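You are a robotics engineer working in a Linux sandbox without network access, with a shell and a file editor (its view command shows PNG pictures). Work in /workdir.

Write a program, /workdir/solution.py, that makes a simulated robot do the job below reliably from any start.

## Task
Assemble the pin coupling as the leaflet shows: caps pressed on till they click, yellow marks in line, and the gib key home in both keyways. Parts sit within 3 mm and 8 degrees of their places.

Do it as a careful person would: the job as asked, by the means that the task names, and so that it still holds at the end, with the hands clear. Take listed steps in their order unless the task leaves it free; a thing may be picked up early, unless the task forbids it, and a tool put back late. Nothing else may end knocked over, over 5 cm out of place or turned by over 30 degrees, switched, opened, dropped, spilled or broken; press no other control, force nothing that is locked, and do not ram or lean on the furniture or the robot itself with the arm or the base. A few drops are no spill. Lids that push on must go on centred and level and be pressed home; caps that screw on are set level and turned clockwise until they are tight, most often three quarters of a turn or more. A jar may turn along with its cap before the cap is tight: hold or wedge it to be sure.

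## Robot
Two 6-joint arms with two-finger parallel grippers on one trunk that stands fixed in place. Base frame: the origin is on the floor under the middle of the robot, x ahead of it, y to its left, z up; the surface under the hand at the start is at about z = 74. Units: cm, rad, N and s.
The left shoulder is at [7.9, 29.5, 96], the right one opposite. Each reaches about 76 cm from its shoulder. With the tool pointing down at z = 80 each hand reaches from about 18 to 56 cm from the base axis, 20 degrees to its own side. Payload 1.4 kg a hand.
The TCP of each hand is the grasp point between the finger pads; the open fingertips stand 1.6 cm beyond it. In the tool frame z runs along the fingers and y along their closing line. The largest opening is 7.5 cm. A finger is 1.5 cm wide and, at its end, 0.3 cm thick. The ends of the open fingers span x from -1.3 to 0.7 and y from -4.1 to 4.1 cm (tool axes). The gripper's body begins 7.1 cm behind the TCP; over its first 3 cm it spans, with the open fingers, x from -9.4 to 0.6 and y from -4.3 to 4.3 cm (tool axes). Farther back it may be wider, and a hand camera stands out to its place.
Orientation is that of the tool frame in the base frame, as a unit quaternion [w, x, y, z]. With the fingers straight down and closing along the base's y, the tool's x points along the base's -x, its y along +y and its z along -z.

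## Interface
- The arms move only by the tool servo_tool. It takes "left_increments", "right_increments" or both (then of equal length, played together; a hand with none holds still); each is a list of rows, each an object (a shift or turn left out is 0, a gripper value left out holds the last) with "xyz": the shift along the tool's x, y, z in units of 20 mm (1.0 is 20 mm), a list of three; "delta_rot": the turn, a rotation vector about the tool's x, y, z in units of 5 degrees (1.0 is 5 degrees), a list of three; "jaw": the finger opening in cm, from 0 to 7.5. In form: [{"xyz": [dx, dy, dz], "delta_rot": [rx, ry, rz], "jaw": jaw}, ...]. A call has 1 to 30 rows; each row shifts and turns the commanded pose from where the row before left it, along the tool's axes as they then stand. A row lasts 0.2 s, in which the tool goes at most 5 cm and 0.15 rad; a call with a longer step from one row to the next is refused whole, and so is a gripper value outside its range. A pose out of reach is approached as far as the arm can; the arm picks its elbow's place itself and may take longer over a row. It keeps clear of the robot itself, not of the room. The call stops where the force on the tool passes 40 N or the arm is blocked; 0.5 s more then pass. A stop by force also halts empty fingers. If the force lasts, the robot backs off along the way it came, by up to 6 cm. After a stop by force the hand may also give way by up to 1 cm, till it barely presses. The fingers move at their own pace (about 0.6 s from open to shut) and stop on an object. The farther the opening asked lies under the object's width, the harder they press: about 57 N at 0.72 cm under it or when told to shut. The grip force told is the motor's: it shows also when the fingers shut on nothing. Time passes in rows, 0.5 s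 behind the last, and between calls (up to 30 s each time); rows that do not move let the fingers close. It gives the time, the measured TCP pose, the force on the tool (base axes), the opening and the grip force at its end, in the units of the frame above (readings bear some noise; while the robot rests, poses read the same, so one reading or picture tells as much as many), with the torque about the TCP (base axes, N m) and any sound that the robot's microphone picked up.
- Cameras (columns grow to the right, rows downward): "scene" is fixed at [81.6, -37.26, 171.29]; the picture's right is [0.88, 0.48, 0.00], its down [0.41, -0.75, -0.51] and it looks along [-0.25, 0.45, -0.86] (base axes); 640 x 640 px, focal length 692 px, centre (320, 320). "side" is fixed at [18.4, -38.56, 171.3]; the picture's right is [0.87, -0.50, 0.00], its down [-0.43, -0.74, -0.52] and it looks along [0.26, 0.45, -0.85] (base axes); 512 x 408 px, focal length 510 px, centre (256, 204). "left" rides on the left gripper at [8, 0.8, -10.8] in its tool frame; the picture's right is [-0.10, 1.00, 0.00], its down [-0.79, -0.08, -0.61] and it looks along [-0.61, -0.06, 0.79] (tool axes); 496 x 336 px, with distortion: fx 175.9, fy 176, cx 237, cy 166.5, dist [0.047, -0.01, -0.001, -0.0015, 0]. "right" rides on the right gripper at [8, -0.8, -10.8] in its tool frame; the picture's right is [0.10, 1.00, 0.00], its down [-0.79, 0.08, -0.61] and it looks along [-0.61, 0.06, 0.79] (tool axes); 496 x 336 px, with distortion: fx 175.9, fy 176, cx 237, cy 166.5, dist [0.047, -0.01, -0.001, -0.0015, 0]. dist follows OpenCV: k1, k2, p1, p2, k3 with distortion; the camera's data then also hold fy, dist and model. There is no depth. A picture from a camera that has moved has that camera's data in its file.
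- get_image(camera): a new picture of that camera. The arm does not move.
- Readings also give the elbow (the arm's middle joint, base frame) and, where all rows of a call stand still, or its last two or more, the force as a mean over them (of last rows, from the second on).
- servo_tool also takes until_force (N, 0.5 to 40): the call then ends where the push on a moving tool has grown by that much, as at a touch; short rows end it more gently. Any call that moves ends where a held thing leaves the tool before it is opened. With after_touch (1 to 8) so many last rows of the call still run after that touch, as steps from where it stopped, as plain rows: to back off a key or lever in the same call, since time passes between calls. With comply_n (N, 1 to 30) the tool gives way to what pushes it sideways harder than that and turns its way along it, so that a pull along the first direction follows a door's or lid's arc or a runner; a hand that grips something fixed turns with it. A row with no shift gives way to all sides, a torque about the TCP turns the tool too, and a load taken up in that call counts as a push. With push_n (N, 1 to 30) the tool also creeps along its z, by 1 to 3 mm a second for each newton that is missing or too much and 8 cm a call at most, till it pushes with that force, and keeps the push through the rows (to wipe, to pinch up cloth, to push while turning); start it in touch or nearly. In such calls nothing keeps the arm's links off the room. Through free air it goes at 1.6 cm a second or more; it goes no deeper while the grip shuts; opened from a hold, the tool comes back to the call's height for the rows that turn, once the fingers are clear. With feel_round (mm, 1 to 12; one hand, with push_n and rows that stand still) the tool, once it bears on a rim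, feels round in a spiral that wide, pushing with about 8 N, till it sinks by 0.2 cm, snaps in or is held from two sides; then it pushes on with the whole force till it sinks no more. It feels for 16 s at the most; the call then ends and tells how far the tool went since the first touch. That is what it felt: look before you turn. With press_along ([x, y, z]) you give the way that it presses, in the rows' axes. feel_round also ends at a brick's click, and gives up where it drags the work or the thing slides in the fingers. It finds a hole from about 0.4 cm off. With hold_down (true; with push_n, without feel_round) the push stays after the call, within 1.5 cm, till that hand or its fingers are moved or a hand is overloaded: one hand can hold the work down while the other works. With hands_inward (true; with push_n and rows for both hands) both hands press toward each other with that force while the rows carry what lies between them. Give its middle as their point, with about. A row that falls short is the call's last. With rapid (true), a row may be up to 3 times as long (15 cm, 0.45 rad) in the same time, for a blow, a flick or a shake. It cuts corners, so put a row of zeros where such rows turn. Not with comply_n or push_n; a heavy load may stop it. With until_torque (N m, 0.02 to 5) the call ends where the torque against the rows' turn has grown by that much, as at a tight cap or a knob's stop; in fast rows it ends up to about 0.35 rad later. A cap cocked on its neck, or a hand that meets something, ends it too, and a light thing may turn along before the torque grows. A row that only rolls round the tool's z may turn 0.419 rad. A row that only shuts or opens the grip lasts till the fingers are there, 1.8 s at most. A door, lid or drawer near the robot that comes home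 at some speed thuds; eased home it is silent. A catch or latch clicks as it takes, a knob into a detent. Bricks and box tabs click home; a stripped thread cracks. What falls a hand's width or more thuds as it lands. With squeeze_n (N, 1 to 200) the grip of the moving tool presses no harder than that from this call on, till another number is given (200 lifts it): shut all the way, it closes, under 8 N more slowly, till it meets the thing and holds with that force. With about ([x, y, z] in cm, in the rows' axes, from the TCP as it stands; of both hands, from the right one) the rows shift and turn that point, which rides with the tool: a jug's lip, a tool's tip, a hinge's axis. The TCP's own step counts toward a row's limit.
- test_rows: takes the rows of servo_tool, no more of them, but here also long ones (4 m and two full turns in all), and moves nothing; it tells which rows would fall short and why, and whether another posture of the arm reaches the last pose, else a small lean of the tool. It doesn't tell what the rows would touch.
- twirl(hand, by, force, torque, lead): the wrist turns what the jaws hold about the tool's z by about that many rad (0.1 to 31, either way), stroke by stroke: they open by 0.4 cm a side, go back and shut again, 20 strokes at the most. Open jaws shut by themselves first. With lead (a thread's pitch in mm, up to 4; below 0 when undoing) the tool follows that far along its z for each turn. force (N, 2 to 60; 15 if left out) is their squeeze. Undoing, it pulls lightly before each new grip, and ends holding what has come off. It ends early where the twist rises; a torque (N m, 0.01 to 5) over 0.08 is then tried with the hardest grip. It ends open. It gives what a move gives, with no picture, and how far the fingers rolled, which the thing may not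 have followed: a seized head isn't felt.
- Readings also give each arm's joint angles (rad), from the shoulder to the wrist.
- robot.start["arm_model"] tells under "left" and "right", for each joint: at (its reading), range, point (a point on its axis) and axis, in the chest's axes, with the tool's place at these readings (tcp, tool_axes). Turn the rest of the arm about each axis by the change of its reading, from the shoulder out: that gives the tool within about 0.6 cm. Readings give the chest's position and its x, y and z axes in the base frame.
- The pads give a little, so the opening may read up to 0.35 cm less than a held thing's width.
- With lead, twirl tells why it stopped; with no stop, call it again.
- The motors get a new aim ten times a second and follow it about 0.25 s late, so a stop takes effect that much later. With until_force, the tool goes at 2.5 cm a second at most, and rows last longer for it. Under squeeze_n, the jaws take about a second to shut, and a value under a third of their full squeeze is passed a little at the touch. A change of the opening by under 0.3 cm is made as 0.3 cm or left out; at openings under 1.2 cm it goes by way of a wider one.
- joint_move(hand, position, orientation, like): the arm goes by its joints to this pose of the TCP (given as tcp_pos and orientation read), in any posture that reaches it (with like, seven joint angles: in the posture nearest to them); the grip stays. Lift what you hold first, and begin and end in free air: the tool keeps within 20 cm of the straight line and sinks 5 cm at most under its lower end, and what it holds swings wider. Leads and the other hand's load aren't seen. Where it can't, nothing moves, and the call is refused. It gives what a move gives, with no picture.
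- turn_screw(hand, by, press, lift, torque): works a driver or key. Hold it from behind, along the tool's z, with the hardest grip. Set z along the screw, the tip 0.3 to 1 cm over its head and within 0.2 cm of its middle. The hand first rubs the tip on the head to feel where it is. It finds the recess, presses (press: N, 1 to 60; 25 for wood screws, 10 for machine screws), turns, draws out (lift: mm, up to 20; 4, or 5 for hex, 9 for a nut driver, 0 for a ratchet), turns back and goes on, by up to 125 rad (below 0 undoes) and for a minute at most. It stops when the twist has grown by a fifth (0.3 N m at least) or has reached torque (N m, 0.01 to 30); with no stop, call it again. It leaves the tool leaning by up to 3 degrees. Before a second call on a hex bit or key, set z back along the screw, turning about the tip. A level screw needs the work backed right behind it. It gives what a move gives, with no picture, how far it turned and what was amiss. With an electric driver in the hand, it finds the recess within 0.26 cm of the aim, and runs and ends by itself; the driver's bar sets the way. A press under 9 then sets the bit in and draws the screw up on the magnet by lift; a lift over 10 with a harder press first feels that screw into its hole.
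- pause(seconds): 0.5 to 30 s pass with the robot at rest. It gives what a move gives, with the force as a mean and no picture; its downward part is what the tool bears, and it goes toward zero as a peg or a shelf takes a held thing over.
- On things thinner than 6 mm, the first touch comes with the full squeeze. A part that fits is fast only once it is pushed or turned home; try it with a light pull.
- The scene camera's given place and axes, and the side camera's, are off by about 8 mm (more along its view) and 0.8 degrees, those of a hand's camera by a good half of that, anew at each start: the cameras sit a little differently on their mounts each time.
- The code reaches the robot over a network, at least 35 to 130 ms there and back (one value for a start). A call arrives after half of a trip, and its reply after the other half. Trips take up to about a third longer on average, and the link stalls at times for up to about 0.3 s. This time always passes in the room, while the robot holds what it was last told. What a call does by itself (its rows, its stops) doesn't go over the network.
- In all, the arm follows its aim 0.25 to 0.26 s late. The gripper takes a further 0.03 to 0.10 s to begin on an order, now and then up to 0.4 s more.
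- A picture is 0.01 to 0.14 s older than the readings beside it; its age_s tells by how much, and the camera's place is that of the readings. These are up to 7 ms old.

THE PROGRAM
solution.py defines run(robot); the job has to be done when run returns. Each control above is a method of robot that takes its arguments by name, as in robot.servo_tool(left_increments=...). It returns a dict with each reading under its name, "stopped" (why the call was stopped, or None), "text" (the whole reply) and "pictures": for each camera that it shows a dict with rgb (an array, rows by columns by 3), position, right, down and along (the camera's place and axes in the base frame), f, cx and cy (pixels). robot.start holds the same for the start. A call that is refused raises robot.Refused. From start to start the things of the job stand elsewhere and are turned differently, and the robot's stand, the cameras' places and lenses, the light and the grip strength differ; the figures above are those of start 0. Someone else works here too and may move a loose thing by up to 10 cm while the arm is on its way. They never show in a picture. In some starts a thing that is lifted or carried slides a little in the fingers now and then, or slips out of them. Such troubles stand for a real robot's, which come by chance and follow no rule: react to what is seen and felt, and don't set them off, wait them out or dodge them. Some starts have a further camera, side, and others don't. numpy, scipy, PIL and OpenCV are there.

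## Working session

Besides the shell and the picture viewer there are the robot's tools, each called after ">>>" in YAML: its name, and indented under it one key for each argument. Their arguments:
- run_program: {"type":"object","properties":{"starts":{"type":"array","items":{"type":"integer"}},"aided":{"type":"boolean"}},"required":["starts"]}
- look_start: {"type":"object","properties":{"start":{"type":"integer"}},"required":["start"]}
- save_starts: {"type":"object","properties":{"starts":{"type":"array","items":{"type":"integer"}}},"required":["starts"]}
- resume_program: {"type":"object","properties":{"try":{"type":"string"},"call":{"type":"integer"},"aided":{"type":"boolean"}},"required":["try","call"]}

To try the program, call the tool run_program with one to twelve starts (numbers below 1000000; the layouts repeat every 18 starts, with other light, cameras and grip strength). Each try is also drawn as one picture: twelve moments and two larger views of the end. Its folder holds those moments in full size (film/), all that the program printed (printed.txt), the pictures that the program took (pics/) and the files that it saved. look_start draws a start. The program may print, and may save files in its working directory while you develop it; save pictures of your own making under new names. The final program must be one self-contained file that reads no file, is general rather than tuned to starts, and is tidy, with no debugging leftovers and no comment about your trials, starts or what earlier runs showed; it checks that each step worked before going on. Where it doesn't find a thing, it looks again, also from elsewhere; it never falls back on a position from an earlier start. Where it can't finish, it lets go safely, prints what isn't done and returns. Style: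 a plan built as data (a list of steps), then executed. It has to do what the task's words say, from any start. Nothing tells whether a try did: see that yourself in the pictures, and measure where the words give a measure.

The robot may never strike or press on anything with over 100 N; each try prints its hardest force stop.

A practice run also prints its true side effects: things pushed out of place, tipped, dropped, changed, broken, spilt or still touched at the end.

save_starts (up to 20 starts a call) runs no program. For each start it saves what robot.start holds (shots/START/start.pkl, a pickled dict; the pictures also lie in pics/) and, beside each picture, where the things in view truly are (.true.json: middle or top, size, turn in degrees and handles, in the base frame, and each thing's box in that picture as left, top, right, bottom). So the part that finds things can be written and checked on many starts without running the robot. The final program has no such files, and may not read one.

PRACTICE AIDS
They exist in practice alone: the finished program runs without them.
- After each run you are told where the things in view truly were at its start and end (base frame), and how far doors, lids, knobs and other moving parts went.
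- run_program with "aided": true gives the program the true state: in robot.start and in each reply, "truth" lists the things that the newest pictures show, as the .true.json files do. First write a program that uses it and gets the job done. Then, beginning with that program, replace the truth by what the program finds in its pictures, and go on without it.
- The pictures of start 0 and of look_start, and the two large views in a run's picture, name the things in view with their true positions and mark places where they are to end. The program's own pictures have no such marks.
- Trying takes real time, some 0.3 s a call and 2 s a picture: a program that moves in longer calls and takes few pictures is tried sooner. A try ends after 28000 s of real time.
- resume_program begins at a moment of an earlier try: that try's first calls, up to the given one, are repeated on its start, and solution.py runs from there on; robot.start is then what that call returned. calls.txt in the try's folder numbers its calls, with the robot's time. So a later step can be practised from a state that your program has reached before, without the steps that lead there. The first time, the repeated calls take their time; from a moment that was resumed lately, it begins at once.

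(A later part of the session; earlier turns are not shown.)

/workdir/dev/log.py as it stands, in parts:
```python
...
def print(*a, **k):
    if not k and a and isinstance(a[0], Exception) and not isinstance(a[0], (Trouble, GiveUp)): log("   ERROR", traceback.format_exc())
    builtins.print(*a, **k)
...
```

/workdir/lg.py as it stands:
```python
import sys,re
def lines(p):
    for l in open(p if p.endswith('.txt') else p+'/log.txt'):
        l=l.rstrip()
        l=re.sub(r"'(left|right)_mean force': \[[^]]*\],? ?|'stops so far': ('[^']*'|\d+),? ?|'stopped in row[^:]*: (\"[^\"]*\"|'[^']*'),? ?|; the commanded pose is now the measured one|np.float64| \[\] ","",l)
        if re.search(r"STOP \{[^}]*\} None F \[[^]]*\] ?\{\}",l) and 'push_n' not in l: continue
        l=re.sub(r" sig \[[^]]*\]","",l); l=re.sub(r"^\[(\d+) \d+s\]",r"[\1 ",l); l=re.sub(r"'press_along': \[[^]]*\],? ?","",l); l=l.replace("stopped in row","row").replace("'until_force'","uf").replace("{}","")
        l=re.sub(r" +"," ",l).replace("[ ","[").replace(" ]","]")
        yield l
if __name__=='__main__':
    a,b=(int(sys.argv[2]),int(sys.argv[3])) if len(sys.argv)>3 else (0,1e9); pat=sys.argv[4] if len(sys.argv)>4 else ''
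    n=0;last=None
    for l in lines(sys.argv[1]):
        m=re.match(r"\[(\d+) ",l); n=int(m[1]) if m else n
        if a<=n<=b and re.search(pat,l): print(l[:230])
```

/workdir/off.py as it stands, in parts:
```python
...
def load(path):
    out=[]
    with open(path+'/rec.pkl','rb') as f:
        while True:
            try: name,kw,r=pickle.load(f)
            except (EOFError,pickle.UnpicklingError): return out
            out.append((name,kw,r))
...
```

```bash
cd /workdir && for d in runs/023_start*; do echo "$d snaps $(grep -c "snap" $d/log.txt) again $(grep -c 'AGAIN' $d/log.txt)  $(grep 'AGAIN' $d/log.txt | awk '{print $4}' | tr '\n' ' ')"; done; python3 - <<'E'
import pickle,glob
for d in sorted(glob.glob('runs/023_start*')):
    r=pickle.load(open(d+'/rec.pkl','rb'))
    print(d,[ (type(x).__name__, len(x) if hasattr(x,'__len__') else None) for x in r])
    break
E
cat dev/rec.py | head -40
```

```text
runs/023_start160 snaps 4 again 0  
runs/023_start161 snaps 4 again 1  buffer 
runs/023_start162 snaps 4 again 2  buffer buffer 
runs/023_start163 snaps 4 again 1  buffer 
runs/023_start164 snaps 4 again 1  gib 
runs/023_start165 snaps 4 again 0  
runs/023_start166 snaps 4 again 1  buffer 
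runs/023_start167 snaps 4 again 0  
runs/023_start168 snaps 4 again 1  buffer 
runs/023_start169 snaps 4 again 0  
runs/023_start170 snaps 4 again 4  cap cap cap cap 
runs/023_start171 snaps 4 again 1  cap 
runs/023_start160 [('str', 5), ('dict', 0), ('dict', 23)]
import pickle, time, traceback, sys
np.set_printoptions(precision=2, suppress=True, linewidth=200)
class Recorder:
    def __init__(s, robot):
        s.robot, s.Refused, s.start, s.f = robot, robot.Refused, robot.start, open("rec.pkl", "wb")
        s.n, s.clock = 0, 0
        s.put("start", {}, robot.start)
    def put(s, name, kw, r):
        r = dict(r)
        s.clock = r.get("clock", s.clock)
        if r.get("pictures"):
            r["pictures"] = {c: {**p, "rgb": cv2.imencode(".png", p["rgb"], [cv2.IMWRITE_PNG_COMPRESSION, 1])[1]} for c, p in r["pictures"].items()}
        pickle.dump((name, kw, r), s.f); s.f.flush()
    def __getattr__(s, name):
        def call(**kw):
            s.n += 1
            try:
                r = getattr(s.robot, name)(**kw)
            except s.Refused as e:
                s.put(name, kw, {"refused": str(e)}); raise
            s.put(name, kw, r); s.last = r
            return r
        return call
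```

```bash
cd /workdir && python3 -W ignore lg.py runs/023_start164 696 961 | cut -c1-190 | head -150
```

```text
[696 confirm [46. -5.9 80.84] rate/sur (0.61, 1.7)
[696 KEYWAY -88.0 base -90.2
[696 STEP gib key
[696 PICK gib key [53.64 13.42 74.52] right tilt 42 head 46 open 3.56 cost 3.2
[699 confirm [53.77 13.52 74.48] rate/sur (0.7, 1.5)
[701 confirm [53.78 13.56 74.48] rate/sur (0.74, 0.9)
[706 picked w 0.49 grip err mm/deg [-0. 0.93 0.25 0.2 0. -0.]
[708 PUT gib key [46. -6.87 81.12] (5.9, 2.5) upper half
[710 watch from [-28.88 8.9 16.13] right tilt 41 head 89
[712 obs off [-0.5 -0.95 71.86] lean 0.5 yaw -0.3 low:0.65/0 upp:0.74/13 gib:1.06/1 | low:0.72/1 upp:0.66/2 gib:0.87/3
[715 obs off [-0.44 -1.07 64.77] lean 0.7 yaw -0.3 low:0.72/1 upp:0.74/6 gib:0.95/1 | low:0.72/1 upp:0.66/2 gib:0.86/4
[718 obs off [1.98 -0.27 64.19] lean 1.0 yaw -0.3 low:0.74/1 upp:0.72/1 gib:0.95/1 | low:0.71/1 upp:0.66/1 gib:0.80/4
[721 obs off [0.67 -0.86 63.18] lean 1.0 yaw -0.4 low:0.72/2 upp:0.73/3 gib:0.93/1 | low:0.72/0 upp:0.66/1 gib:0.84/2
[724 obs off [-0.42 -2.02 29.58] lean 1.0 yaw -0.6 low:0.81/1 upp:0.71/2 gib:0.78/11 | low:0.73/0 upp:0.64/1 gib:0.58/0
[727 TURNED [-0.12 -5.01 2.32 -11.81 0.04 -0.08]
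[727 obs off [-0.22 4.72 31.15] lean 12.6 yaw -1.1 low:0.82/0 upp:0.70/3 gib:0.76/1 | low:0.72/1 upp:0.64/1 gib:0.93/1
[730 obs off [0.04 -2.17 31.54] lean 0.8 yaw -0.6 low:0.71/0 upp:0.69/1 gib:0.63/6 | low:0.72/1 upp:0.63/1 gib:0.68/1
[731 STOP {uf: 8.0} row 5 (right hand): force F [2. 1.5 0.1]
[733 obs off [0.01 -3.33 28.82] lean 1.1 yaw -1.4 low:0.76/1 upp:0.69/2 gib:0.66/6 | low:0.72/1 upp:0.61/1 gib:0.39/0
[734 STOP {uf: 13.0} row 6 (right hand): force F [4.8 2.8 1.9]
[736 obs off [0.81 -3.1 28.12] lean 0.3 yaw 0.4 low:0.77/1 upp:0.67/2 gib:0.68/1 | low:0.73/1 upp:0.63/0 gib:0.49/0
[736 insert -> False {'feel': False}
[738 watch from [-28.9 8.24 16.35] right tilt 27 head 90
[740 TURNED [0.02 7.78 -2.82 14.09 0.07 0.13]
[740 obs off [-2.82 -6.51 72.61] lean 15.0 yaw 0.2 low:0.66/1 upp:0.70/3 gib:0.76/19 | low:0.72/1 upp:0.65/0 gib:0.75/1
[741 watch from [-29.11 8.61 16.52] right tilt 42 head 91
[743 obs off [-0.73 -0.75 68.32] lean 0.9 yaw 0.2 low:0.66/2 upp:0.72/13 gib:0.86/2 | low:0.73/1 upp:0.66/0 gib:0.86/2
[746 obs off [-0.36 0.21 65.04] lean 0.9 yaw 0.4 low:0.72/0 upp:0.73/2 gib:0.89/2 | low:0.72/1 upp:0.66/0 gib:0.89/1
[749 TURNED [-0.05 -2.78 1. -6.12 -0.03 -0.09]
[749 obs off [0.38 3.5 30.69] lean 5.8 yaw 0.8 low:0.81/0 upp:0.73/3 gib:0.85/3 | low:0.72/0 upp:0.65/0 gib:0.66/0
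[752 obs off [0.61 0.18 31.43] lean 0.2 yaw 0.0 low:0.81/1 upp:0.70/2 gib:0.84/1 | low:0.72/1 upp:0.64/0 gib:0.73/2
[753 STOP {uf: 8.0} row 4 (right hand): force F [-1.3 0.2 0.4]
[755 obs off [0.78 -0.7 29.71] lean 1.5 yaw 0.2 low:0.81/0 upp:0.69/2 gib:0.86/1 | low:0.72/1 upp:0.64/0 gib:0.72/1
[756 STOP {uf: 13.0} row 7 (right hand): force F [-2.3 -0.5 2.2]
[758 obs off [0.71 2.61 29.61] lean 2.2 yaw -0.2 low:0.81/1 upp:0.71/5 gib:0.79/1 | low:0.72/0 upp:0.64/0 gib:0.81/0
[759 STOP {'push_n': 12.0, 'feel_round': 3} row 5 (right hand): it sank and bears again, or is held from two sides F [0.4 0.9 1.9]{'the right tool went since the first touch': [0.04, -0.04, 
[761 obs off [1.02 3.33 24.02] lean 3.4 yaw 0.3 low:0.84/0 upp:0.59/6 gib:0.78/1 | low:0.73/0 upp:0.59/2 gib:0.36/1
[761 insert -> False {'feel': True}
[763 watch from [-29.05 8.54 16.36] right tilt 37 head 89
[765 obs off [-0.57 0.06 69.04] lean 2.4 yaw -0.0 low:0.66/0 upp:0.73/8 gib:0.88/3 | low:0.72/1 upp:0.65/1 gib:0.87/3
[768 obs off [-0.59 -1.11 64.8] lean 1.4 yaw 0.3 low:0.68/1 upp:0.74/8 gib:0.90/1 | low:0.73/1 upp:0.65/1 gib:0.86/1
[771 obs off [1.02 0.63 64.3] lean 0.3 yaw 0.3 low:0.69/1 upp:0.74/8 gib:0.91/1 | low:0.73/0 upp:0.64/1 gib:0.86/1
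[774 TURNED [-0.15 -3.04 1.69 -8.18 0.09 -0.11]
[774 obs off [-0.44 4.19 32.68] lean 8.1 yaw -0.1 low:0.81/1 upp:0.70/13 gib:0.81/3 | low:0.73/0 upp:0.62/1 gib:0.85/0
[777 obs off [-0.22 0.17 29.42] lean 0.2 yaw 0.4 low:0.80/0 upp:0.70/10 gib:0.79/0 | low:0.72/0 upp:0.61/1 gib:0.74/1
[778 STOP {uf: 8.0} row 4 (right hand): force F [3.8 1.7 2.1]
[780 obs off [0.5 1.39 29.61] lean 0.5 yaw 0.4 low:0.80/0 upp:0.71/8 gib:0.71/1 | low:0.72/1 upp:0.62/1 gib:0.76/0
[781 STOP {uf: 13.0} row 6 (right hand): force F [2.5 0.4 1.1]
[783 obs off [-0.1 -1.66 25.88] lean 1.3 yaw 0.4 low:0.82/1 upp:0.69/8 gib:0.80/1 | low:0.71/0 upp:0.62/1 gib:0.59/1
[784 STOP {'push_n': 12.0, 'feel_round': 3} None F [6. 2.9 9.3]{'the right tool went since the first touch': [0.04, -0.01, -0.1]}
[787 obs off [-0.31 -4.84 26.16] lean 1.7 yaw 1.3 low:0.81/1 upp:0.68/9 gib:0.77/0 | low:0.72/0 upp:0.62/1 gib:0.54/0
[787 insert -> False {'feel': True}
[789 TROUBLE the gib key doesn't go in
[789 PUT gib key [33.03 14.13 74.66] (1.4,) pin rack
[791 watch from [-9.72 19.61 27.8] right tilt 34 head 58
[793 TURNED [-0.21 9.76 2.16 8.64 -0.15 -0.18]
[793 obs off [-6.06 -7.72 28.02] lean 9.7 yaw -0.1 pin:0.88/3 gib:0.86/3 | low:0.31/9 pin:0.70/7 gib:0.68/1
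[794 watch from [-9.84 19.08 28.] right tilt 44 head 59
[796 obs off [1.66 -0.76 31.64] lean 1.1 yaw -0.2 pin:0.86/3 gib:0.64/4 | low:0.34/0 pin:0.69/2 gib:0.54/2
[799 obs off [1.21 -0.39 20.26] lean 1.4 yaw -0.2 pin:0.82/2 gib:0.78/2 | low:0.39/0 pin:0.72/1
[802 obs off [-0.32 0.08 19.01] lean 0.3 yaw -0.4 pin:0.83/1 gib:0.77/1 | low:0.42/0 pin:0.71/1
[803 STOP {uf: 8.0} row 6 (right hand): force F [1.3 4.9 1.4]
[805 obs off [5.38 8.95 17.06] lean 2.9 yaw -0.4 pin:0.84/1 gib:0.76/3 | low:0.48/0 pin:0.72/3 gib:0.38/1
[806 STOP {uf: 13.0} row 9 (right hand): force F [2.5 4.3 0.5]
[808 obs off [6.1 11.77 16.96] lean 4.0 yaw 0.2 pin:0.83/1 gib:0.77/2 | low:0.45/0 pin:0.71/2 gib:0.41/1
[808 insert -> False {'feel': False}
[810 watch from [-9.79 19.07 28.03] right tilt 41 head 59
[812 obs off [-0.64 1.21 30.54] lean 0.3 yaw 0.1 pin:0.87/1 gib:0.68/2 | low:0.49/0 pin:0.70/2 gib:0.62/1
[815 TURNED [-0.07 4.97 -0.59 8.6 0.05 0.04]
[815 obs off [-3.54 -4.93 19.35] lean 7.7 yaw 0.2 pin:0.85/1 gib:0.79/1 | low:0.58/0 pin:0.71/2 gib:0.66/0
[818 obs off [1.16 0.47 19.59] lean 1.4 yaw -0.3 pin:0.81/2 gib:0.76/5 | low:0.42/0 pin:0.71/2
[821 obs off [1.63 2.63 19.17] lean 0.6 yaw 0.2 pin:0.80/2 gib:0.81/3 | low:0.42/0 pin:0.71/2
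[822 STOP {uf: 8.0} row 7 (right hand): force F [2.4 5.1 -4.]
[824 obs off [-0.15 1.9 12.98] lean 0.9 yaw -0.0 pin:0.75/22 gib:0.82/2 | low:0.39/0 pin:0.64/2 gib:0.36/1
[825 STOP {'push_n': 12.0, 'feel_round': 3} None F [2.3 2.9 6.2]{'the right tool went since the first touch': [0.02, -0.05, -0.25]}
[828 obs off [0.38 8.47 -0.72] lean 8.1 yaw 0.2 pin:0.68/9 gib:0.66/4 | low:0.40/0 pin:0.36/1
[828 insert -> True {'feel': True}
[829 STOP {uf: 14.0} row 5 (right hand): force F [3.1 5.9 -0.1]
[833 obs off [-6.11 0.11 -1.78] lean 18.5 yaw 2.3 pin:0.61/10 gib:0.67/25 | low:0.34/0 pin:0.28/4
[833 judge 1.31 [1.67, -0.39] at [5.41 2.85 -1.78] lean 18
[835 judge -0.16 [-0.16] at [5.41 2.85 -1.78] lean 18
[838 judge 1.3 [0.67] at [-0. 0. 0.] lean 0
[838 PICK gib key [33.42 14.24 74.66] right tilt 62 head 61 open 2.0 cost 2.0
[841 confirm [33.92 15.8 74.57] rate/sur (0.91, 2.3)
[843 confirm [33.86 15.69 74.62] rate/sur (0.61, 3.5)
[846 picked w 0.49 grip err mm/deg [0. -0.46 -0.79 -0.56 0. 0.]
[848 PUT gib key [46.04 -6.85 81.14] (5.9, 2.5) upper half
[850 watch from [-26.32 8.62 7.7] right tilt 61 head 90
[852 TURNED [-0.42 0.53 1.75 -13.57 0.04 -0.28]
[852 obs off [2.11 1.29 75.16] lean 15.2 yaw -0.3 upp:0.70/2 gib:0.75/4 | low:0.68/1 upp:0.73/10 gib:0.80/1
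[852 TROUBLE no room to put the gib key in as it is held
[852 PUT gib key [33.93 15.69 74.64] (1.4,) pin rack
[856 watch from [-16.22 28.54 9.67] right tilt 47 head 31
[858 obs off [-3.9 3.86 25.09] lean 0.3 yaw 0.8 low:0.85/3 pin:0.85/10 gib:0.86/6 | low:0.67/1 pin:0.81/14 gib:0.65/3
[861 obs off [1. -2.1 23.07] lean 0.1 yaw 0.6 low:0.87/2 pin:0.85/5 gib:0.87/3 | low:0.66/1 pin:0.81/3 gib:0.66/2
[864 obs off [1.96 -0.19 20.89] lean 0.4 yaw 0.6 low:0.84/3 pin:0.85/2 gib:0.91/2 | low:0.66/1 pin:0.81/1 gib:0.71/2
[867 obs off [-0.36 0.74 18.52] lean 0.5 yaw 1.1 low:0.85/1 pin:0.83/2 gib:0.88/2 | low:0.66/1 pin:0.81/1 gib:0.78/1
[868 STOP {uf: 8.0} row 10 (right hand): force F [0. -0.2 -1.1]
[870 obs off [2.12 3.31 -0.16] lean 1.4 yaw 1.2 low:0.82/2 pin:0.78/18 gib:0.78/2 | low:0.60/1 pin:0.73/12 gib:0.79/2
[870 insert -> True {'feel': False}
[875 obs off [-2.51 -0.96 0.61] lean 17.2 yaw 0.8 low:0.90/2 pin:0.87/16 gib:0.72/1 | low:0.63/1 pin:0.78/3 gib:0.80/3
[875 judge 1.78 [1.77, 1.82] at [0.46 2.65 0.61] lean 17
[875 PICK gib key [33.54 15.56 74.71] right tilt -16 head -177 open 3.1 cost 4.9
[878 confirm [33.51 15.6 74.77] rate/sur (0.55, 3.3)
[880 confirm [33.54 15.62 74.82] rate/sur (0.61, 1.3)
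[885 picked w 0.49 grip err mm/deg [-0. 0.21 -0.54 0.5 0. -0.]
[887 PUT gib key [46.05 -6.86 81.14] (5.9, 2.5) upper half
[890 watch from [-27.31 0.94 7.15] right tilt -32 head -90
[892 obs off [0.14 -0.93 76.16] lean 2.5 yaw -0.3 low:0.65/1 upp:0.79/4 gib:0.85/5 | low:0.75/0 upp:0.67/8 gib:0.85/3
[895 obs off [0.37 -0.17 65.59] lean 1.1 yaw -0.5 low:0.64/1 upp:0.79/1 gib:0.71/2 | low:0.74/5 upp:0.68/2 gib:0.82/1
[898 TURNED [0.03 -1.58 0.44 -4.99 -0.06 -0.05]
[898 obs off [0.39 2.51 30.6] lean 6.5 yaw -0.5 low:0.64/0 upp:0.81/0 | low:0.75/4 upp:0.67/3 gib:0.84/1
[901 obs off [0.28 0.61 28.57] lean 0.2 yaw -0.0 low:0.68/1 upp:0.82/1 gib:0.27/0 | low:0.75/3 upp:0.67/3 gib:0.81/1
[902 STOP {uf: 8.0} row 5 (right hand): force F [-2.1 -0.6 1.8]
[904 obs off [-0.27 1.78 28.34] lean 0.7 yaw 0.1 low:0.69/1 upp:0.82/5 gib:0.27/0 | low:0.75/3 upp:0.67/2 gib:0.82/1
[905 STOP {uf: 13.0} row 7 (right hand): force F [-1.2 0.5 0.]
[907 obs off [-0.5 0.7 24.13] lean 0.9 yaw -0.2 low:0.65/0 upp:0.81/1 gib:0.77/1 | low:0.75/2 upp:0.67/2 gib:0.54/1
[907 insert -> False {'feel': False}
[909 watch from [-27.44 0.44 7.22] right tilt -24 head -89
[911 obs off [-0.16 1.14 71.19] lean 0.4 yaw 0.2 low:0.69/0 upp:0.80/2 | low:0.74/2 upp:0.68/2 gib:0.88/2
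[914 obs off [0.63 0.82 65.74] lean 0.3 yaw 0.3 low:0.69/0 upp:0.78/1 | low:0.74/2 upp:0.69/2 gib:0.87/2
[917 obs off [0.26 -1.42 29.72] lean 0.5 yaw 0.0 low:0.67/0 upp:0.82/1 gib:0.47/4 | low:0.75/2 upp:0.68/3 gib:0.79/2
[920 obs off [0.28 -0.97 29.27] lean 0.3 yaw -0.1 low:0.67/1 upp:0.81/1 gib:0.43/2 | low:0.76/2 upp:0.68/2 gib:0.77/1
[921 STOP {uf: 8.0} row 5 (right hand): force F [2.8 0.4 0.]
[923 obs off [-0.14 2.16 28.78] lean 1.1 yaw -0.1 low:0.68/0 upp:0.82/2 | low:0.75/2 upp:0.67/2 gib:0.77/0
[924 STOP {uf: 13.0} row 14 (right hand): force F [0.6 -1.4 2.1]
[926 obs off [0.13 1.6 0.77] lean 2.8 yaw -0.2 low:0.63/1 upp:0.82/1 | low:0.76/2 upp:0.68/2
[926 insert -> True {'feel': True}
[927 STOP {'push_n': 20, } None F [-2.9 -11.7 20.6]
[930 obs off [0.01 2. 1.11] lean 3.3 yaw -0.2 low:0.63/0 upp:0.82/5 | low:0.76/3 upp:0.66/4
[934 obs off [-0.42 0.52 0.25] lean 0.3 yaw 0.4 low:0.70/1 upp:0.76/4 gib:0.29/3 | low:0.74/2 upp:0.68/3 gib:0.81/8
[934 judge 1.16 [0.19, 0.69] at [0. 0. 22.] lean 0
[937 judge 1.75 [1.75] at [0.05 0.12 20.27] lean 0
[937 AGAIN gib key [0.05 0.12 20.27]
[937 PICK gib key [46.06 -6.86 83.16] right tilt 5 head -90 open 2.0 cost 2.1
[939 confirm [46.06 -6.86 83.16] rate/sur False
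[941 confirm [46.06 -6.86 83.16] rate/sur False
[950 forget gib key [46.06 -6.85 83.16]
[950 TROUBLE the fingers missed the gib key
[961 FOUND ('gib key', array([71.37, 3.32, 75.84]), 'axis', array([-0.32, 0.41, 0.85]), 0.78, [None, None, None])
[961 FOUND ('gib key', array([51.32, -64.2 , 74.7]), 'axis', array([-0.85, 0.53, 0.]), 0.8, [None, None, None])
[961 SEARCHED [('lower ', [46, -6], 1.7), ('leafle', [67, -20], 1.7), ('pin ra', [34, 23], 1.9), ('washer', [40, 20], 2.0), ('key ra', [54, 20], 1.9), ('gib ke', [46, -7], 1.6), ('gib ke', [
```

```bash
cd /workdir && python3 build.py && cp solution.py v/final_021.py && wc -l p/* && cat p/88_work.py
```

```text
2904 lines
    20 p/00_head.py
   101 p/10_geo.py
    78 p/20_kin.py
   198 p/30_shape.py
   199 p/40_parts.py
   264 p/50_view.py
   249 p/60_belief.py
   180 p/70_scene.py
   490 p/72_search.py
   127 p/74_room.py
   251 p/76_grips.py
   150 p/80_motion.py
   197 p/84_lookout.py
   345 p/88_work.py
    55 p/90_plan.py
  2904 total


# ---------------------------------------------------------------- taking parts and putting them in

LINED_UP = 0.1        # how far beside its seat a part may stand before it is pushed in
HOME = 0.25           # and how far from its place when it is in
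PRESS_FORCE = 12.0
TRIES = 16


def centred(hold, grip):
    """A part's pose in the tool frame once the pads have squared and centred it."""
    R = turn(np.cross(grip[:3, 2], unit(grip[:3, 2] * (Y if hold.endwise else 1 - Y)))) @ grip[:3, :3]
    if hold in KEY.holds:
        face = R[:, abs(R[1]).argmax()]
        R = turn(np.cross(face, np.sign(face[1]) * Y)) @ R
    return pose(carry(grip, hold.pinch) * (1, 0, 1) - R @ hold.pinch, R)


def offset(thing, seat):
    """Where a part's foot stands in a seat's frame."""
    return carry(inv(seat.T), thing.T[:3, 3])


def turn_in(thing, seat):
    return azimuth((inv(seat.T) @ thing.T)[:3, 0])


def has_caught(thing, seat):
    return is_upright(thing.T) and -0.8 < offset(thing, seat)[2] < seat.bite and norm(offset(thing, seat)[:2]) < 0.9


def is_aligned(thing, seat):
    return not thing.kind.keyed or abs(turn_in(thing, seat)) < rad(6)


class Worker:
    def __init__(self, robot):
        self.scene = Scene(robot)
        self.motion = Motion(robot, self.scene)
        self.lookout = Lookout(self.scene, self.motion)
        self.attempt = None     # the hand at work and the pose that it is to go to

    # ---- taking

    def reach_for(self, thing, stance):
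        """Brings the open fingers round a part, looking at it on the way."""
        hand, motion = stance.hand, self.motion

        def tool(height=0.0):
            return steadied(hand, shifted(stance.tool(thing.T), height * Z), Z)

        self.attempt = hand, tool()
        motion.travel(hand, hover_of(hand, tool(), stance.lift), tool(), max(stance.opening, stance.grip.hold.width + 2))
        self.lookout.confirm(hand, thing, 0.6 if is_upright(thing.T) else 0.25)
        motion.line(hand, hover_of(hand, tool(), stance.lift - 0.6), jaw=stance.opening)
        self.lookout.confirm(hand, thing)
        motion.lower(hand, tool(0.3), TOUCH_FORCE + 6, step=0.5)
        hand.idle = hand.force
        for share in (1.0, 0.8, 0.7, 0.7):
            self.scene.look(hand.name, thing)
            miss = (tool() - hand.T)[:3, 3] * (1, 1, not hand.bears())
            if norm(miss[:2]) < 0.2 and abs(miss[2]) < 0.12:
                break
            motion.line(hand, pose(hand.T[:3, 3] + share * miss, tool()[:3, :3]), until_force=TOUCH_FORCE + 6)
        spare = fingertips(tool()) - carry(thing.T, thing.kind.shape.corners)[:, 2].min()
        if 0 < spare < 0.2 and not thing.depth and not hand.bears():
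            motion.lower(hand, tool(-0.8), TOUCH_FORCE - 2, step=0.15)
        return norm((hand.T - tool())[:3, 3]) < 0.6

    def grasp(self, thing, stance):
        hand, hold, kind = stance.hand, stance.grip.hold, thing.kind
        if self.reach_for(thing, stance):
            hand.idle = hand.force
            self.motion.jaw(hand, 0, squeeze_n=kind.squeeze)
        if not -kind.give < hand.width - hold.width < 0.12:
            self.motion.jaw(hand, stance.opening)
            self.motion.rise(hand, 1.0, stance.lift)
            thing.checked = False
            if thing.depth:
                self.scene.lose(thing)
            raise Trouble(f"the fingers missed the {kind.name}")
        thing.rebase(stance.variant)
        slip = (0.08, 1.5) if is_upright(thing.T) else (0.15, 4.0)
        spin = 0.5 + deg(math.sqrt(thing.doubt(hand)[5, 5])) * (kind is not KEY)
        thing.reset(centred(hold, inv(hand.T) @ thing.T), spread_of(0.02, 0.02, 0.02, 0.3, 0.3, spin), hand)
        hand.held, hand.hold, thing.state = thing, hold, "held"
        hand.allow_slip(*slip, 0.05 + 0.05 * hold.width)

    def lift(self, thing, stance):
        """Lifts a gripped part. If it binds in its rack and takes that along, both are set down again."""
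        hand, start, racks = stance.hand, stance.hand.T, self.scene.racks_under(thing) if thing.depth else []
        self.motion.rise(hand, thing.depth + 0.4, thing.depth + 2, thing.T[:3, 2] if thing.depth else Z)
        for rack in racks:
            rack.loosen(level_spread(rack.T, 0.15, 0.8, 0, 0))
        view = self.scene.look(hand.name, thing)
        if any(rack not in view.seen or view.seen[rack].rate < SURE_RATE for rack in racks):
            self.motion.lower(hand, shifted(start, -0.3 * Z), TOUCH_FORCE + 6)
            self.scene.lose(thing, racks)
            hand.held = None
            self.motion.jaw(hand, stance.opening)
            self.motion.rise(hand, 1.0, stance.lift)
            raise Trouble(f"the {thing.kind.name} binds in its rack")

    # ---- putting in

    def observe(self, hand, seat, thing):
        """Looks at a part and its seat with the hand's own camera and, at a seat with a rim, with the other's."""
        if hand.held:
            hand.allow_slip(0.015, 0.3)
        stack = [seat.parent] + self.scene.on(seat.parent) * (seat.parent.kind is PIN) if seat.parent else []
        return [self.scene.look(watcher.name, *stack, thing) for watcher in [hand] + [self.motion.other(hand)] * bool(seat.rims)]

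    def line_up(self, hand, seat, tool, rim):
        """Comes down to just over a rim, looking after each step."""
        for height in [1.0] * bool(norm(offset(hand.held, seat)[:2]) > 0.4) + [0.55, 0.5, 0.45]:
            self.motion.line(hand, tool(rim + height), until_force=TOUCH_FORCE + 6)
            self.observe(hand, seat, hand.held)
            if height < 1 and norm(offset(hand.held, seat)[:2]) < LINED_UP:
                break

    def push(self, hand, seat, force, **options):
        self.motion.press(hand, force, seat.T[:3, 2], **options)
        hand.allow_slip(0.05, 1)
        self.observe(hand, seat, hand.held)

    def insert(self, hand, seat, tool, feel):
        """Lowers the held part into a seat, feeling round on a rim if asked to. Returns whether it has caught."""
        thing, last_rim = hand.held, min(seat.rims, default=0.0)
        for rim in seat.rims:
            self.line_up(hand, seat, tool, rim)
        hand.idle = hand.force
        if seat.parent in self.scene.all(BASE, PIN, UPPER):
            self.scene.begun = [(thing.kind, seat)]
        for force in (TOUCH_FORCE, TOUCH_FORCE + 5):
            self.motion.lower(hand, tool(-1.0), force, up=seat.over(1)[:3, 3] - seat.T[:3, 3])
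            hand.allow_slip(0.05, 1)
            self.observe(hand, seat, thing)
            height = (thing.T - seat.T)[2, 3]
            if height < max(seat.bite, HOME) or abs(height - last_rim) < 0.15:
                break
        if seat.rims and height > seat.bite - 0.15 * seat.clicks and (feel or height < last_rim - 0.15):
            self.push(hand, seat, PRESS_FORCE, feel_round=3)
        return has_caught(thing, seat) or not seat.rims

    def press_home(self, hand, seat):
        """Presses the held part on if it needs that."""
        for more in (0, 5) if seat.force or (seat.rims and offset(hand.held, seat)[2] > HOME / 2) else ():
            self.push(hand, seat, max(seat.force, PRESS_FORCE) + more)
            if self.motion.clicked if seat.clicks else offset(hand.held, seat)[2] < HOME / 2:
                break

    def stance_at(self, hand, seat):
        """How a hand can have its part in a seat or, failing that, deep enough to let go of it."""
        grip, most = Grip(hand.hold, hand.held.local), seat.bite - 0.1 if seat.rims else 1.0
        for care, short in [(care, 0.0) for care in CARES] + [(CARES[-1], most / 2), (CARES[-1], most)]:
            stance = Planner(self.scene, hand.held, care).put(hand, grip, seat, short)
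            if stance:
                return stance
        raise Trouble(f"no room to put the {hand.held.kind.name} in as it is held")

    def put(self, hand, seat):
        """Takes the held part to a seat and leaves it there."""
        thing, motion, pushes = hand.held, self.motion, 0

        def tool(height):
            return steadied(hand, seat.over(height) @ stance.variant @ inv(thing.local), thing.local[:3, 3])

        for _ in range(5):
            stance = self.stance_at(hand, seat)
            self.attempt = hand, tool(0)
            motion.travel(hand, hover_of(hand, tool(0), stance.lift), tool(0))
            if seat.rims:
                self.lookout.watch(hand, tool(min(seat.rims)), tool(0))
            self.observe(hand, seat, thing)
            if norm(twist_of(inv(stance.grip.local) @ thing.local) * (1, 1, 1, 3, 3, 0)) > 0.5:
                continue
            if self.insert(hand, seat, tool, feel=pushes > 0):
                if TILTS[0] - rad(4) < tilt_of(hand.T) < STEEPEST:
                    self.press_home(hand, seat)
                return self.let_go(hand, seat, stance)
            height, pushes = offset(thing, seat)[2], pushes + 1
            motion.rise(hand, seat.depth + 0.4 - height, max(stance.lift - height, 1.0))
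            hand.allow_slip(0.05, 1, 0.1)
            if pushes == 2:
                self.scene.shunned.append(self.attempt)
            elif pushes > 2:
                break
        raise Trouble(f"the {thing.kind.name} doesn't go in")

    def let_go(self, hand, seat, stance):
        """Opens the fingers, lifts them clear and looks whether the part has stayed."""
        thing, place = hand.held, seat.turned(turn_in(hand.held, seat))
        if not seat.rims:
            place.local = shifted(place.local, (thing.T - place.T)[:3, 3] * (1, 1, 0))
        if seat.lean:
            self.motion.line(hand, place.leant(0.85).over(0.15) @ inv(thing.local), partly=True, until_force=TOUCH_FORCE + 6)
        hand.held, thing.state = None, "loose"
        self.settle(thing, place.leant())
        if seat.parent in self.scene.all(*RACKS):
            seat.parent.loosen(level_spread(seat.parent.T, 0.1, 0.5, 0, 0))
        if seat.parent in self.scene.all(PIN):
            seat.parent.loosen(spread_of(0.01, 0.01, 0, PIN.wobble, PIN.wobble, 0))
        self.motion.jaw(hand, stance.opening)
        self.motion.rise(hand, 1.0, stance.lift)
        thing.checked = place.T[2, 2] > 0.99
        if thing.checked and not self.has_stayed(hand, thing, place):
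            self.scene.lose(thing)
            raise Trouble(f"the {thing.kind.name} hasn't stayed in its place")
        if thing.checked and thing.kind is SHAFT:
            self.lookout.find_keyway(thing)

    def settle(self, thing, place):
        """Takes a part to be at rest in a place."""
        room = deg(place.lean) / 6
        spread = level_spread(place.T, 0.03 * (1 + room) if place.rims else 0.5, 2 + room, thing.kind.wobble + room, 0.12)
        thing.reset(place.local, spread, place.parent)
        thing.depth = place.depth

    def has_stayed(self, hand, thing, place):
        """Whether a part shows in its place from two sides."""
        own, *others = views = self.observe(hand, place, thing)
        merit = self.judge(views, thing, place)
        if merit > CLEAR_MERIT and all(Search(self.scene, [view], thing).worth()[0] > GOOD_MERIT for view in others):
            return True
        for viewer in islice(self.lookout.circle(thing, thing.middle, azimuth(thing.middle - own.eye)), 2):
            merit = self.judge([self.scene.look(viewer.name, thing)], thing, place)
            if merit > CLEAR_MERIT:
                break
        return merit > DOUBTFUL_MERIT

    def judge(self, views, thing, place):
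        """How well some pictures bear out a part in its place, or else leaning, higher up or turned; it is taken to be there."""
        search = Search(self.scene, views, thing)
        merit = search.worth()[0]
        others = place.leanings() + (place.heights() if merit < SURE_MERIT else [])
        others += [place.turned(quarter * math.pi / 2) for quarter in (1, 2, 3) if thing.kind.mark]
        rival, other = search.best_of(thing.kind, others)
        if rival > max(merit + 0.15, CLEAR_MERIT):
            self.settle(thing, other)
            return rival
        return merit

    def set_down(self, hand):
        """Stands or lays the held part where there is room for it."""
        planner, grip = Planner(self.scene, hand.held), Grip(hand.hold, hand.held.local)
        on_table = [place for place in planner.stands(anyhow=True) if not place.rims]
        for places, short in ((planner.stands(), 0.0), (planner.beds(), 0.0), (on_table + planner.beds(), 1.0)):
            for place in places:
                stance = planner.put(hand, grip, place, short)
                if stance and self.scene.failures(hand, stance.tool(place.T)) < 0.5:
                    return self.put(hand, place)
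        raise GiveUp(f"no place for the {hand.held.kind.name}")

    # ---- whole steps

    def choose(self, kind, seat):
        """A loose part of a kind and its route to a seat. One that lies goes first, while there is most room."""
        scene = self.scene
        self.lookout.check(kind)

        def rank(choice):
            care, thing = choice
            return scene.doubts(thing), care == CARES[-1], is_upright(thing.T), -care, norm(thing.middle - seat.T[:3, 3])

        for care, thing in sorted(product(CARES, [thing for thing in scene.all(kind) if thing.state == "loose"]), key=rank):
            if not thing.turn_known and is_upright(thing.T):
                self.lookout.find_keyway(thing)
            route = Planner(self.scene, thing, care).route(seat)
            if route.pick:
                return thing, route
        return None, None

    def bring(self, thing, route):
        self.grasp(thing, route.pick)
        self.lift(thing, route.pick)
        self.put(route.pick.hand, route.seat)

    def press_again(self, thing, seat):
        """Grips a part that has caught in its seat anew, with the soft wrist right over it, and presses it on."""
        planner = Planner(self.scene, thing, 0.5)
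        picks = sorted(planner.picks(thing.T, thing.depth), key=lambda pick: pick.cost + 5 * overhang(pick.tool(thing.T)))
        stance = next((pick for pick in picks if planner.put(pick.hand, pick.grip, seat)), None)
        if not stance:
            raise Trouble(f"no room to press the {thing.kind.name} on")
        self.grasp(thing, stance)
        self.scene.shunned.append(self.attempt)
        self.press_home(stance.hand, replace(seat, force=max(seat.force, PRESS_FORCE)))
        self.let_go(stance.hand, seat, replace(stance, lift=max(stance.lift, seat.depth + 1.2)))

    def free_hands(self):
        for hand in self.scene.hands.values():
            if hand.held:
                self.set_down(hand)

    def fit_part(self, kind, seat):
        """Brings a part of a kind home in a seat and returns it."""
        self.motion.clicked, presses, swings = False, 0, [0.0, 0.5, -0.5]
        self.scene.shunned, self.scene.begun, self.scene.empty = [], [], []
        for _ in range(TRIES):
            try:
                self.attempt = None
                self.free_hands()
                self.lookout.seek_lost()
                thing = next((thing for thing in self.scene.all(kind) if has_caught(thing, seat)), None)
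                if thing and not thing.turn_known:
                    self.lookout.find_keyway(thing)
                if thing and is_aligned(thing, seat):
                    if norm(offset(thing, seat)) < HOME and (not seat.clicks or self.motion.clicked or presses > 3):
                        thing.state = "seated"
                        thing.attach(seat.parent)
                        return thing
                    presses += 1
                    self.press_again(thing, seat)
                    continue
                thing, route = self.choose(kind, seat)
                if thing and (self.scene.doubts(thing) + len(swings) < 5 or not swings):
                    self.bring(thing, route)
                elif swings:
                    self.lookout.survey(swings.pop(0))
                else:
                    raise GiveUp(f"no {kind.name} can be found or reached")
            except GiveUp:
                raise
            except Exception as trouble:
                print(trouble)
                self.scene.shunned += [self.attempt] * bool(self.attempt)
        raise GiveUp(f"the {kind.name} could not be put in")

    def stand_down(self):
        """Lets go of what is held, over the table if there is no better place, and draws both hands back."""
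        for action in (self.free_hands, self.free_hands, self.lay_down, self.motion.park_both):
            try:
                action()
            except (Trouble, GiveUp) as trouble:
                print(trouble)

    def lay_down(self):
        for hand in self.scene.hands.values():
            if hand.held:
                self.motion.lower(hand, shifted(hand.T, (TABLE - fingertips(hand.T)) * Z), TOUCH_FORCE, step=0.5)
                self.scene.forget(hand.held)
                hand.held = None
                self.motion.jaw(hand, hand.width + 1.5)
                self.motion.rise(hand, 4.0, 6.0)
```

```bash
cd /workdir && cat p/90_plan.py
```

```text
# ---------------------------------------------------------------- the plan

@dataclass
class Step:
    name: str
    kind: Kind
    on: str          # the step whose part carries it
    at: tuple        # its place in that part's frame
    rims: tuple      # the rest is as in Seat
    bite: float
    force: float = 0.0
    clicks: bool = False


PINS = list(enumerate(sorted(PIN_PLACES), 1))
PLAN = [
    Step("centring piece", CENTRING, "lower half", (0, 0, FLANGE_TOP - 0.6), (0.6,), 0.35),
    *[Step(f"pin {i}", PIN, "lower half", (*at, FLANGE_TOP - 1.3), (1.3,), 1.0) for i, at in PINS],
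    *[Step(f"washer {i}", WASHER, f"pin {i}", (0, 0, 1.8), (2.7,), 1.7) for i, _ in PINS],
    *[Step(f"buffer {i}", BUFFER, f"pin {i}", (0, 0, 2.2), (2.3,), 1.9, 20) for i, _ in PINS],
    *[Step(f"cap {i}", CAP, f"pin {i}", (0, 0, 3.9), (0.6,), 0.45, 25, clicks=True) for i, _ in PINS],
    Step("upper half", UPPER, "lower half", (0, 0, FLANGE_TOP + 1.0), (2.75, 1.5), 1.2),
    Step("shaft", SHAFT, "upper half", (0, 0, 0.6), (2.8,), 2.4),
    Step("gib key", KEY, "upper half", (0, 1.02, HUB_TOP - 2.5), (5.9, 2.5), 2.1, 20),
]


def find_base(worker):
    worker.lookout.first_look()
    for swing in (0.0, 0.5, -0.5):
        worker.lookout.survey(swing)
        if worker.scene.all(BASE):
            return worker.scene.all(BASE)[0]
    raise GiveUp("the lower half can't be found")


def carry_out(worker, step, done):
    seat = Seat(done[step.on], pose(step.at), step.rims, step.bite, step.force, step.clicks)
    done[step.name] = worker.fit_part(step.kind, seat)


def run(robot):
    worker, done = Worker(robot), {}
    try:
        done["lower half"] = find_base(worker)
        for step in PLAN:
            carry_out(worker, step, done)
    except GiveUp as reason:
        print(reason)
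    finally:
        worker.stand_down()
        left = [step.name for step in PLAN if step.name not in done]
        print("Not done: " + ", ".join(left) if left else "The coupling is assembled.")
```

```bash
cd /workdir && cat p/40_parts.py
```

```text
# ---------------------------------------------------------------- the things of the job
# Each has z along its axis and its origin under its foot. Marks lie toward +x, keyways toward +y.

TABLE = 74.0
PLATE_TOP, FLANGE_TOP, HUB_TOP = 0.8, 5.2, 3.4
PIN_PLACES = [(3.4 * math.cos(a), 3.4 * math.sin(a)) for a in np.radians([45, 135, 225, 315])]
RACK_PITCH = (-7.2, -2.4, 2.4, 7.2)


def marked(shape, start, z):
    return shape.path((4.8, 0.3, z), (start, 0.3, z), (start, -0.3, z), (4.8, -0.3, z))


def lower_half():
    holes = [Drum(0.53, FLANGE_TOP - 1.6, 9, at) for at in PIN_PLACES] + [Drum(1.03, FLANGE_TOP - 1, 9)]
    shape = Shape(Drum(3, PLATE_TOP, FLANGE_TOP - 1)).box((-6, 6), (-6, 6), (0, PLATE_TOP))
    shape.drum(4.9, FLANGE_TOP - 1.8, FLANGE_TOP, (0, 0.03), holes=holes).mouth(1.0, FLANGE_TOP, bevel=0.06)
    for at in PIN_PLACES:
        shape.mouth(0.5, FLANGE_TOP, at, bevel=0.06)
        shape.solids.append(Drum(0.7, PLATE_TOP, PLATE_TOP + 0.5, 4.8 * np.sign(at)))
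    return marked(shape, 3.52, FLANGE_TOP)


def upper_half():
    shape = Shape().drum(4.9, 0, 1.4, (0.05, 0.05), holes=[Drum(1.15, -1, 3, at) for at in PIN_PLACES])
    shape.drum(1.9, 1.4, HUB_TOP, (0, 0.05), holes=[Drum(1.02, 1, 4), block((-0.33, 0.33), (0, 1.36), (1, 4))])
    for at in PIN_PLACES:
        shape.mouth(1.15, 1.4, at).mouth(1.15, 0, at, up=-1)
    shape.mouth(1.02, HUB_TOP, notch=0.36)
    shape.path((0.34, 1.02, HUB_TOP), (0.34, 1.36, HUB_TOP), (-0.34, 1.36, HUB_TOP), (-0.34, 1.02, HUB_TOP))
    return marked(shape, 3.0, 1.4)


def shaft():
    shape = Shape().drum(1.0, 0, 6.2, (0.08, 0.08), holes=[block((-0.33, 0.33), (0.68, 2), (-1, 7))], notch=0.33)
    return with_keyway(shape)


def with_keyway(shape):
    return shape.path((0.33, 0.94, 0), (0.33, 0.94, 6.2), (0.33, 0.68, 6.2),
                      (-0.33, 0.68, 6.2), (-0.33, 0.94, 6.2), (-0.33, 0.94, 0))


def gib_key():
    shape = Shape(block((-0.3, 0.3), (-0.3, 0.3), (0, 2.6)), block((-0.3, 0.3), (-0.3, 1.1), (2.5, 3.9)),
                  contrast=0.85, inner=0.25)
    profile = [(-0.3, 0), (0.3, 0), (0.3, 2.5), (1.1, 2.5), (1.1, 3.9), (-0.3, 3.9), (-0.3, 0)]
    for x in (-0.3, 0.3):
        shape.path(*[(x, y, z) for y, z in profile])
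    for y, z in profile[1:]:
        shape.path((-0.3, y, z), (0.3, y, z))
    return shape


def pin():
    shape = Shape(contrast=0.78).drum(0.5, 0, 1.35, (0.12, 0)).drum(0.8, 1.35, 1.8, (0.03, 0.04))
    return shape.drum(0.5, 1.8, 3.8, (0, 0.04)).drum(0.3, 3.8, 4.5, (0, 0.04))


def centring_piece():
    return Shape().drum(1.0, 0, 0.6, (0.1, 0)).drum(1.6, 0.6, 1.6, (0.05, 0.05)).drum(1.0, 1.6, 2.2, (0, 0.1))


def ring(height, bore, bevel, fuzz):
    shape = Shape(fuzz=fuzz).drum(1.1, 0, height, (bevel, bevel), holes=[Drum(bore, -1, 3)])
    return shape.mouth(bore, height).mouth(bore, 0, up=-1)


def cap():
    return Shape().drum(0.79, 0, 1.1, (0.05, 0.1)).mouth(0.33, 0, up=-1)


def rack(length, width, height, holes=(), pegs=()):
    shape = Shape().box((-length / 2, length / 2), (-width / 2, width / 2), (0, height))
    for x, r in holes:
        shape.mouth(r, height, (x, 0), bevel=0)
    shape.solids += [Drum(0.78, height, 2.0, (x, 0)) for x in pegs]
    return shape


def leaflet():
    panel = [(0, -21.2, 0), (0, 21.2, 0), (15.5, 21.2, 26.1), (15.5, -21.2, 26.1)]
    return Shape(Hull(panel + [(19.3, -21.2, 0), (19.3, 21.2, 0)])).path(*panel, panel[0])


@dataclass(eq=False)
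class Hold:
    """A way to have a part between the pads."""
    width: float
    pinch: tuple             # the point between the pads
    rise: float              # how high that is over the fingertips
    headings: tuple = (0,)   # of the fingers, in degrees, when the part stands
    cost: float = 0.0
    endwise: bool = False    # the pads are on its two ends


@dataclass(eq=False)
class Kind:
    name: str
    shape: Shape
    colour: str
    count: int = 1
    rests: tuple = (0,)      # the tilts, in degrees, at which it can rest on a table
    rolls: tuple = (0,)      # and the turns about its own axis with which it can lie
    keyed: bool = False      # its turn about its own axis matters
    two_way: bool = False    # either end may be up
    slant: float = 0.0       # degrees from which it falls back to stand; such a part is stood up before it is fitted
    mark: tuple = None       # where its yellow mark is
    ends: tuple = ()         # z and the way that it faces for ends that differ by a dark hole alone, and which has it
    sockets: tuple = ()      # x, z, depth, and by how many degrees each thing that can stand there leans
    holds: tuple = ()
    squeeze: float = 200
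    give: float = 0.37       # by how much the fingers may shut under its width
    mass: float = 0.0
    wobble: float = 0.3      # by how many degrees it can lean in its seat
    also: tuple = ()         # other colours that show on it

    @property
    def shows(self):
        return {self.colour, *self.also, *["dull"] * (self.colour in ("grey", "dark"))}


BASE = Kind("lower half", lower_half(), "grey", keyed=True, mark=(4.2, 0, FLANGE_TOP), also=("dark",))
LEAFLET = Kind("leaflet", leaflet(), "grey", keyed=True, also=("dark", "red", "tan", "yellow"))
PIN_RACK = Kind("pin rack", rack(19.0, 4.6, 2.0, [(x, 0.54) for x in RACK_PITCH]), "tan", keyed=True,
                sockets=tuple((x, 0.6, 1.4, {"pin": 0, "gib key": 18}) for x in RACK_PITCH))
WASHER_RACK = Kind("washer rack", rack(18.8, 4.4, 1.17, pegs=RACK_PITCH), "tan", keyed=True,
                   sockets=tuple((x, 2.0, 0.5, {"washer": 0}) for x in RACK_PITCH))
KEY_RACK = Kind("key rack", rack(19.0, 5.0, 2.0, [(-6.4, 1.04), (0, 1.04), (6.4, 0.46)]), "tan", keyed=True,
                sockets=((6.4, 0.6, 1.4, {"gib key": 0}),))
CENTRING = Kind("centring piece", centring_piece(), "tan", rests=(0, 43, 90), two_way=True, slant=15,
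                holds=(Hold(3.2, (0, 0, 1.33), 0.38), Hold(2.0, (0, 0, 1.98), 0.25, cost=3.0)))
PIN = Kind("pin", pin(), "grey", 4, rests=(0, 98.5), wobble=1.2,
           holds=(Hold(1.0, (0, 0, 2.8), 0.65), Hold(1.0, (0, 0, 3.35), 0.5, cost=1.5),
                  Hold(1.0, (0, 0, 0.6), 0.5, (), cost=3.0), Hold(4.5, (0, 0, 2.25), 0.5, (), cost=5.0, endwise=True)))
WASHER = Kind("washer", ring(0.4, 0.53, 0.04, 0.15), "yellow", 4, two_way=True, also=("tan",),
              holds=(Hold(2.2, (0, 0, 0.2), 0.45), Hold(2.2, (0, 0, 0.3), 0.16, cost=2.0)))
BUFFER = Kind("buffer", ring(1.6, 0.51, 0.14, 0.5), "dark", 4, rests=(0, 90), two_way=True, slant=29,
              holds=(Hold(2.2, (0, 0, 0.9), 0.55), Hold(1.6, (0, 0, 0.8), 0.7, (), cost=3.0, endwise=True)), squeeze=40, give=0.7)
CAP = Kind("cap", cap(), "red", 4, rests=(0, 90, 180), slant=29, ends=((0, -1, True), (1.1, 1, False)),
           holds=(Hold(1.6, (0, 0, 0.65), 0.42), Hold(1.1, (0, 0, 0.55), 0.6, (), cost=3.0, endwise=True)), squeeze=35)
UPPER = Kind("upper half", upper_half(), "grey", keyed=True, mark=(3.9, 0, 1.4), mass=0.6, also=("dark", "tan", "yellow"),
             holds=(Hold(3.8, (0, 0, 2.4), 0.65, tuple(range(0, 360, 15))),))
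SHAFT = Kind("shaft", shaft(), "grey", rests=(0, 90), keyed=True, two_way=True, mass=0.15,
             holds=(Hold(2.0, (0, 0, 4.6), 0.7, tuple(a for a in range(0, 360, 15) if 20 < a % 180 < 160)),
                    Hold(2.0, (0, 0, 3.1), 0.7, (), cost=2.0), Hold(6.2, (0, 0, 3.1), 0.7, (), cost=4.0, endwise=True)))
KEY = Kind("gib key", gib_key(), "dull", rests=(90,), rolls=(0, 90, 180), keyed=True, also=("dark", "grey"),
           holds=(Hold(0.6, (0, 0.95, 3.3), 0.5, (90, 270)), Hold(0.6, (0, 0.4, 3.3), 0.55, (90, 270)),
                  Hold(1.4, (0, 0.4, 3.2), 0.4, (), cost=0.5), Hold(0.6, (0, 0, 1.2), 0.4, (), cost=3.0),
                  Hold(3.9, (0, 0, 1.95), 0.4, (), cost=4.0, endwise=True)))
KEYWAY, PLAIN_SHAFT = with_keyway(Shape(*SHAFT.shape.solids)), Shape().drum(1.0, 0, 6.2, (0.08, 0.08))
RACKS = (PIN_RACK, WASHER_RACK, KEY_RACK)
FIXTURES = (BASE, *RACKS)
PARTS = (UPPER, SHAFT, CENTRING, PIN, BUFFER, CAP, WASHER, KEY)


# ---------------------------------------------------------------- the gripper, in the tool frame

PAD_NEAR, PAD_FAR, PAD_END, PAD_FLARE = 0.65, -0.45, 1.6, 0.92
FINGER = ((PAD_END, -0.03, 0.28), (-1.11, 0.1, 0.77), (-4.9, 0.28, 2.35), (-7.1, 0.28, 2.35))  # z, inner y, outer y
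HAND_BODY = (block((-9.4, 0.6), (-4.3, 4.3), (-10.8, -6.6)), block((-8.2, -0.6), (-3.8, 3.8), (-21, -10.8)))
HAND_CAMERA = (block((-1, 8), (-1.4, 1.4), (-12.6, -11.2)),
               Hull([(x, y, z) for y in (-2.4, 2.4) for x, z in ((8.4, -10.2), (10, -12), (8.4, -13.4), (6.8, -11.6))]))


def pad_far_edge(z):
    return PAD_FAR - PAD_FLARE * (PAD_END - z)


def finger_solids(sign, width):
    def section(z, inner, outer):
        return [(x, sign * (width / 2 + y), z) for x in (PAD_NEAR, pad_far_edge(z)) for y in (inner, outer)]
    return [Hull(section(*a) + section(*b)) for a, b in zip(FINGER, FINGER[1:])]


@lru_cache(maxsize=200)
def gripper(width):
    """Fingers and body at an opening, with the finger edges that the hand's own camera sees."""
    shape = Shape(*finger_solids(1, width), *finger_solids(-1, width), *HAND_BODY, slack=0.05)
    for sign in (1, -1):
        shape.path(*[(PAD_NEAR, sign * (width / 2 + y), z) for z, y in [(PAD_END, 0.05)] + [(f[0], f[2]) for f in FINGER[:3]]])
        shape.path(*[(pad_far_edge(z), sign * (width / 2 + y), z) for z, y, _ in FINGER[:2]])
    return shape


@lru_cache(maxsize=1)
def hand_skin():
    """Points on the shut hand: each with the side that it moves to on opening and the room that it needs."""
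    rows = []
    for sign in (1, -1):
        for solid, step in zip(finger_solids(sign, 0), (0.3, 0.6, 0.9)):
            p = skin_of(solid, step)
            rows.append(np.c_[p, np.full(len(p), sign), 0.12 + 0.06 * (PAD_END - p[:, 2])])
    for solid, step in zip(HAND_BODY + HAND_CAMERA, (1.0, 2.0, 0.8, 0.8)):
        p = skin_of(solid, step)
        rows.append(np.c_[p, np.zeros(len(p)), np.full(len(p), 0.7)])
    return np.vstack(rows)
```

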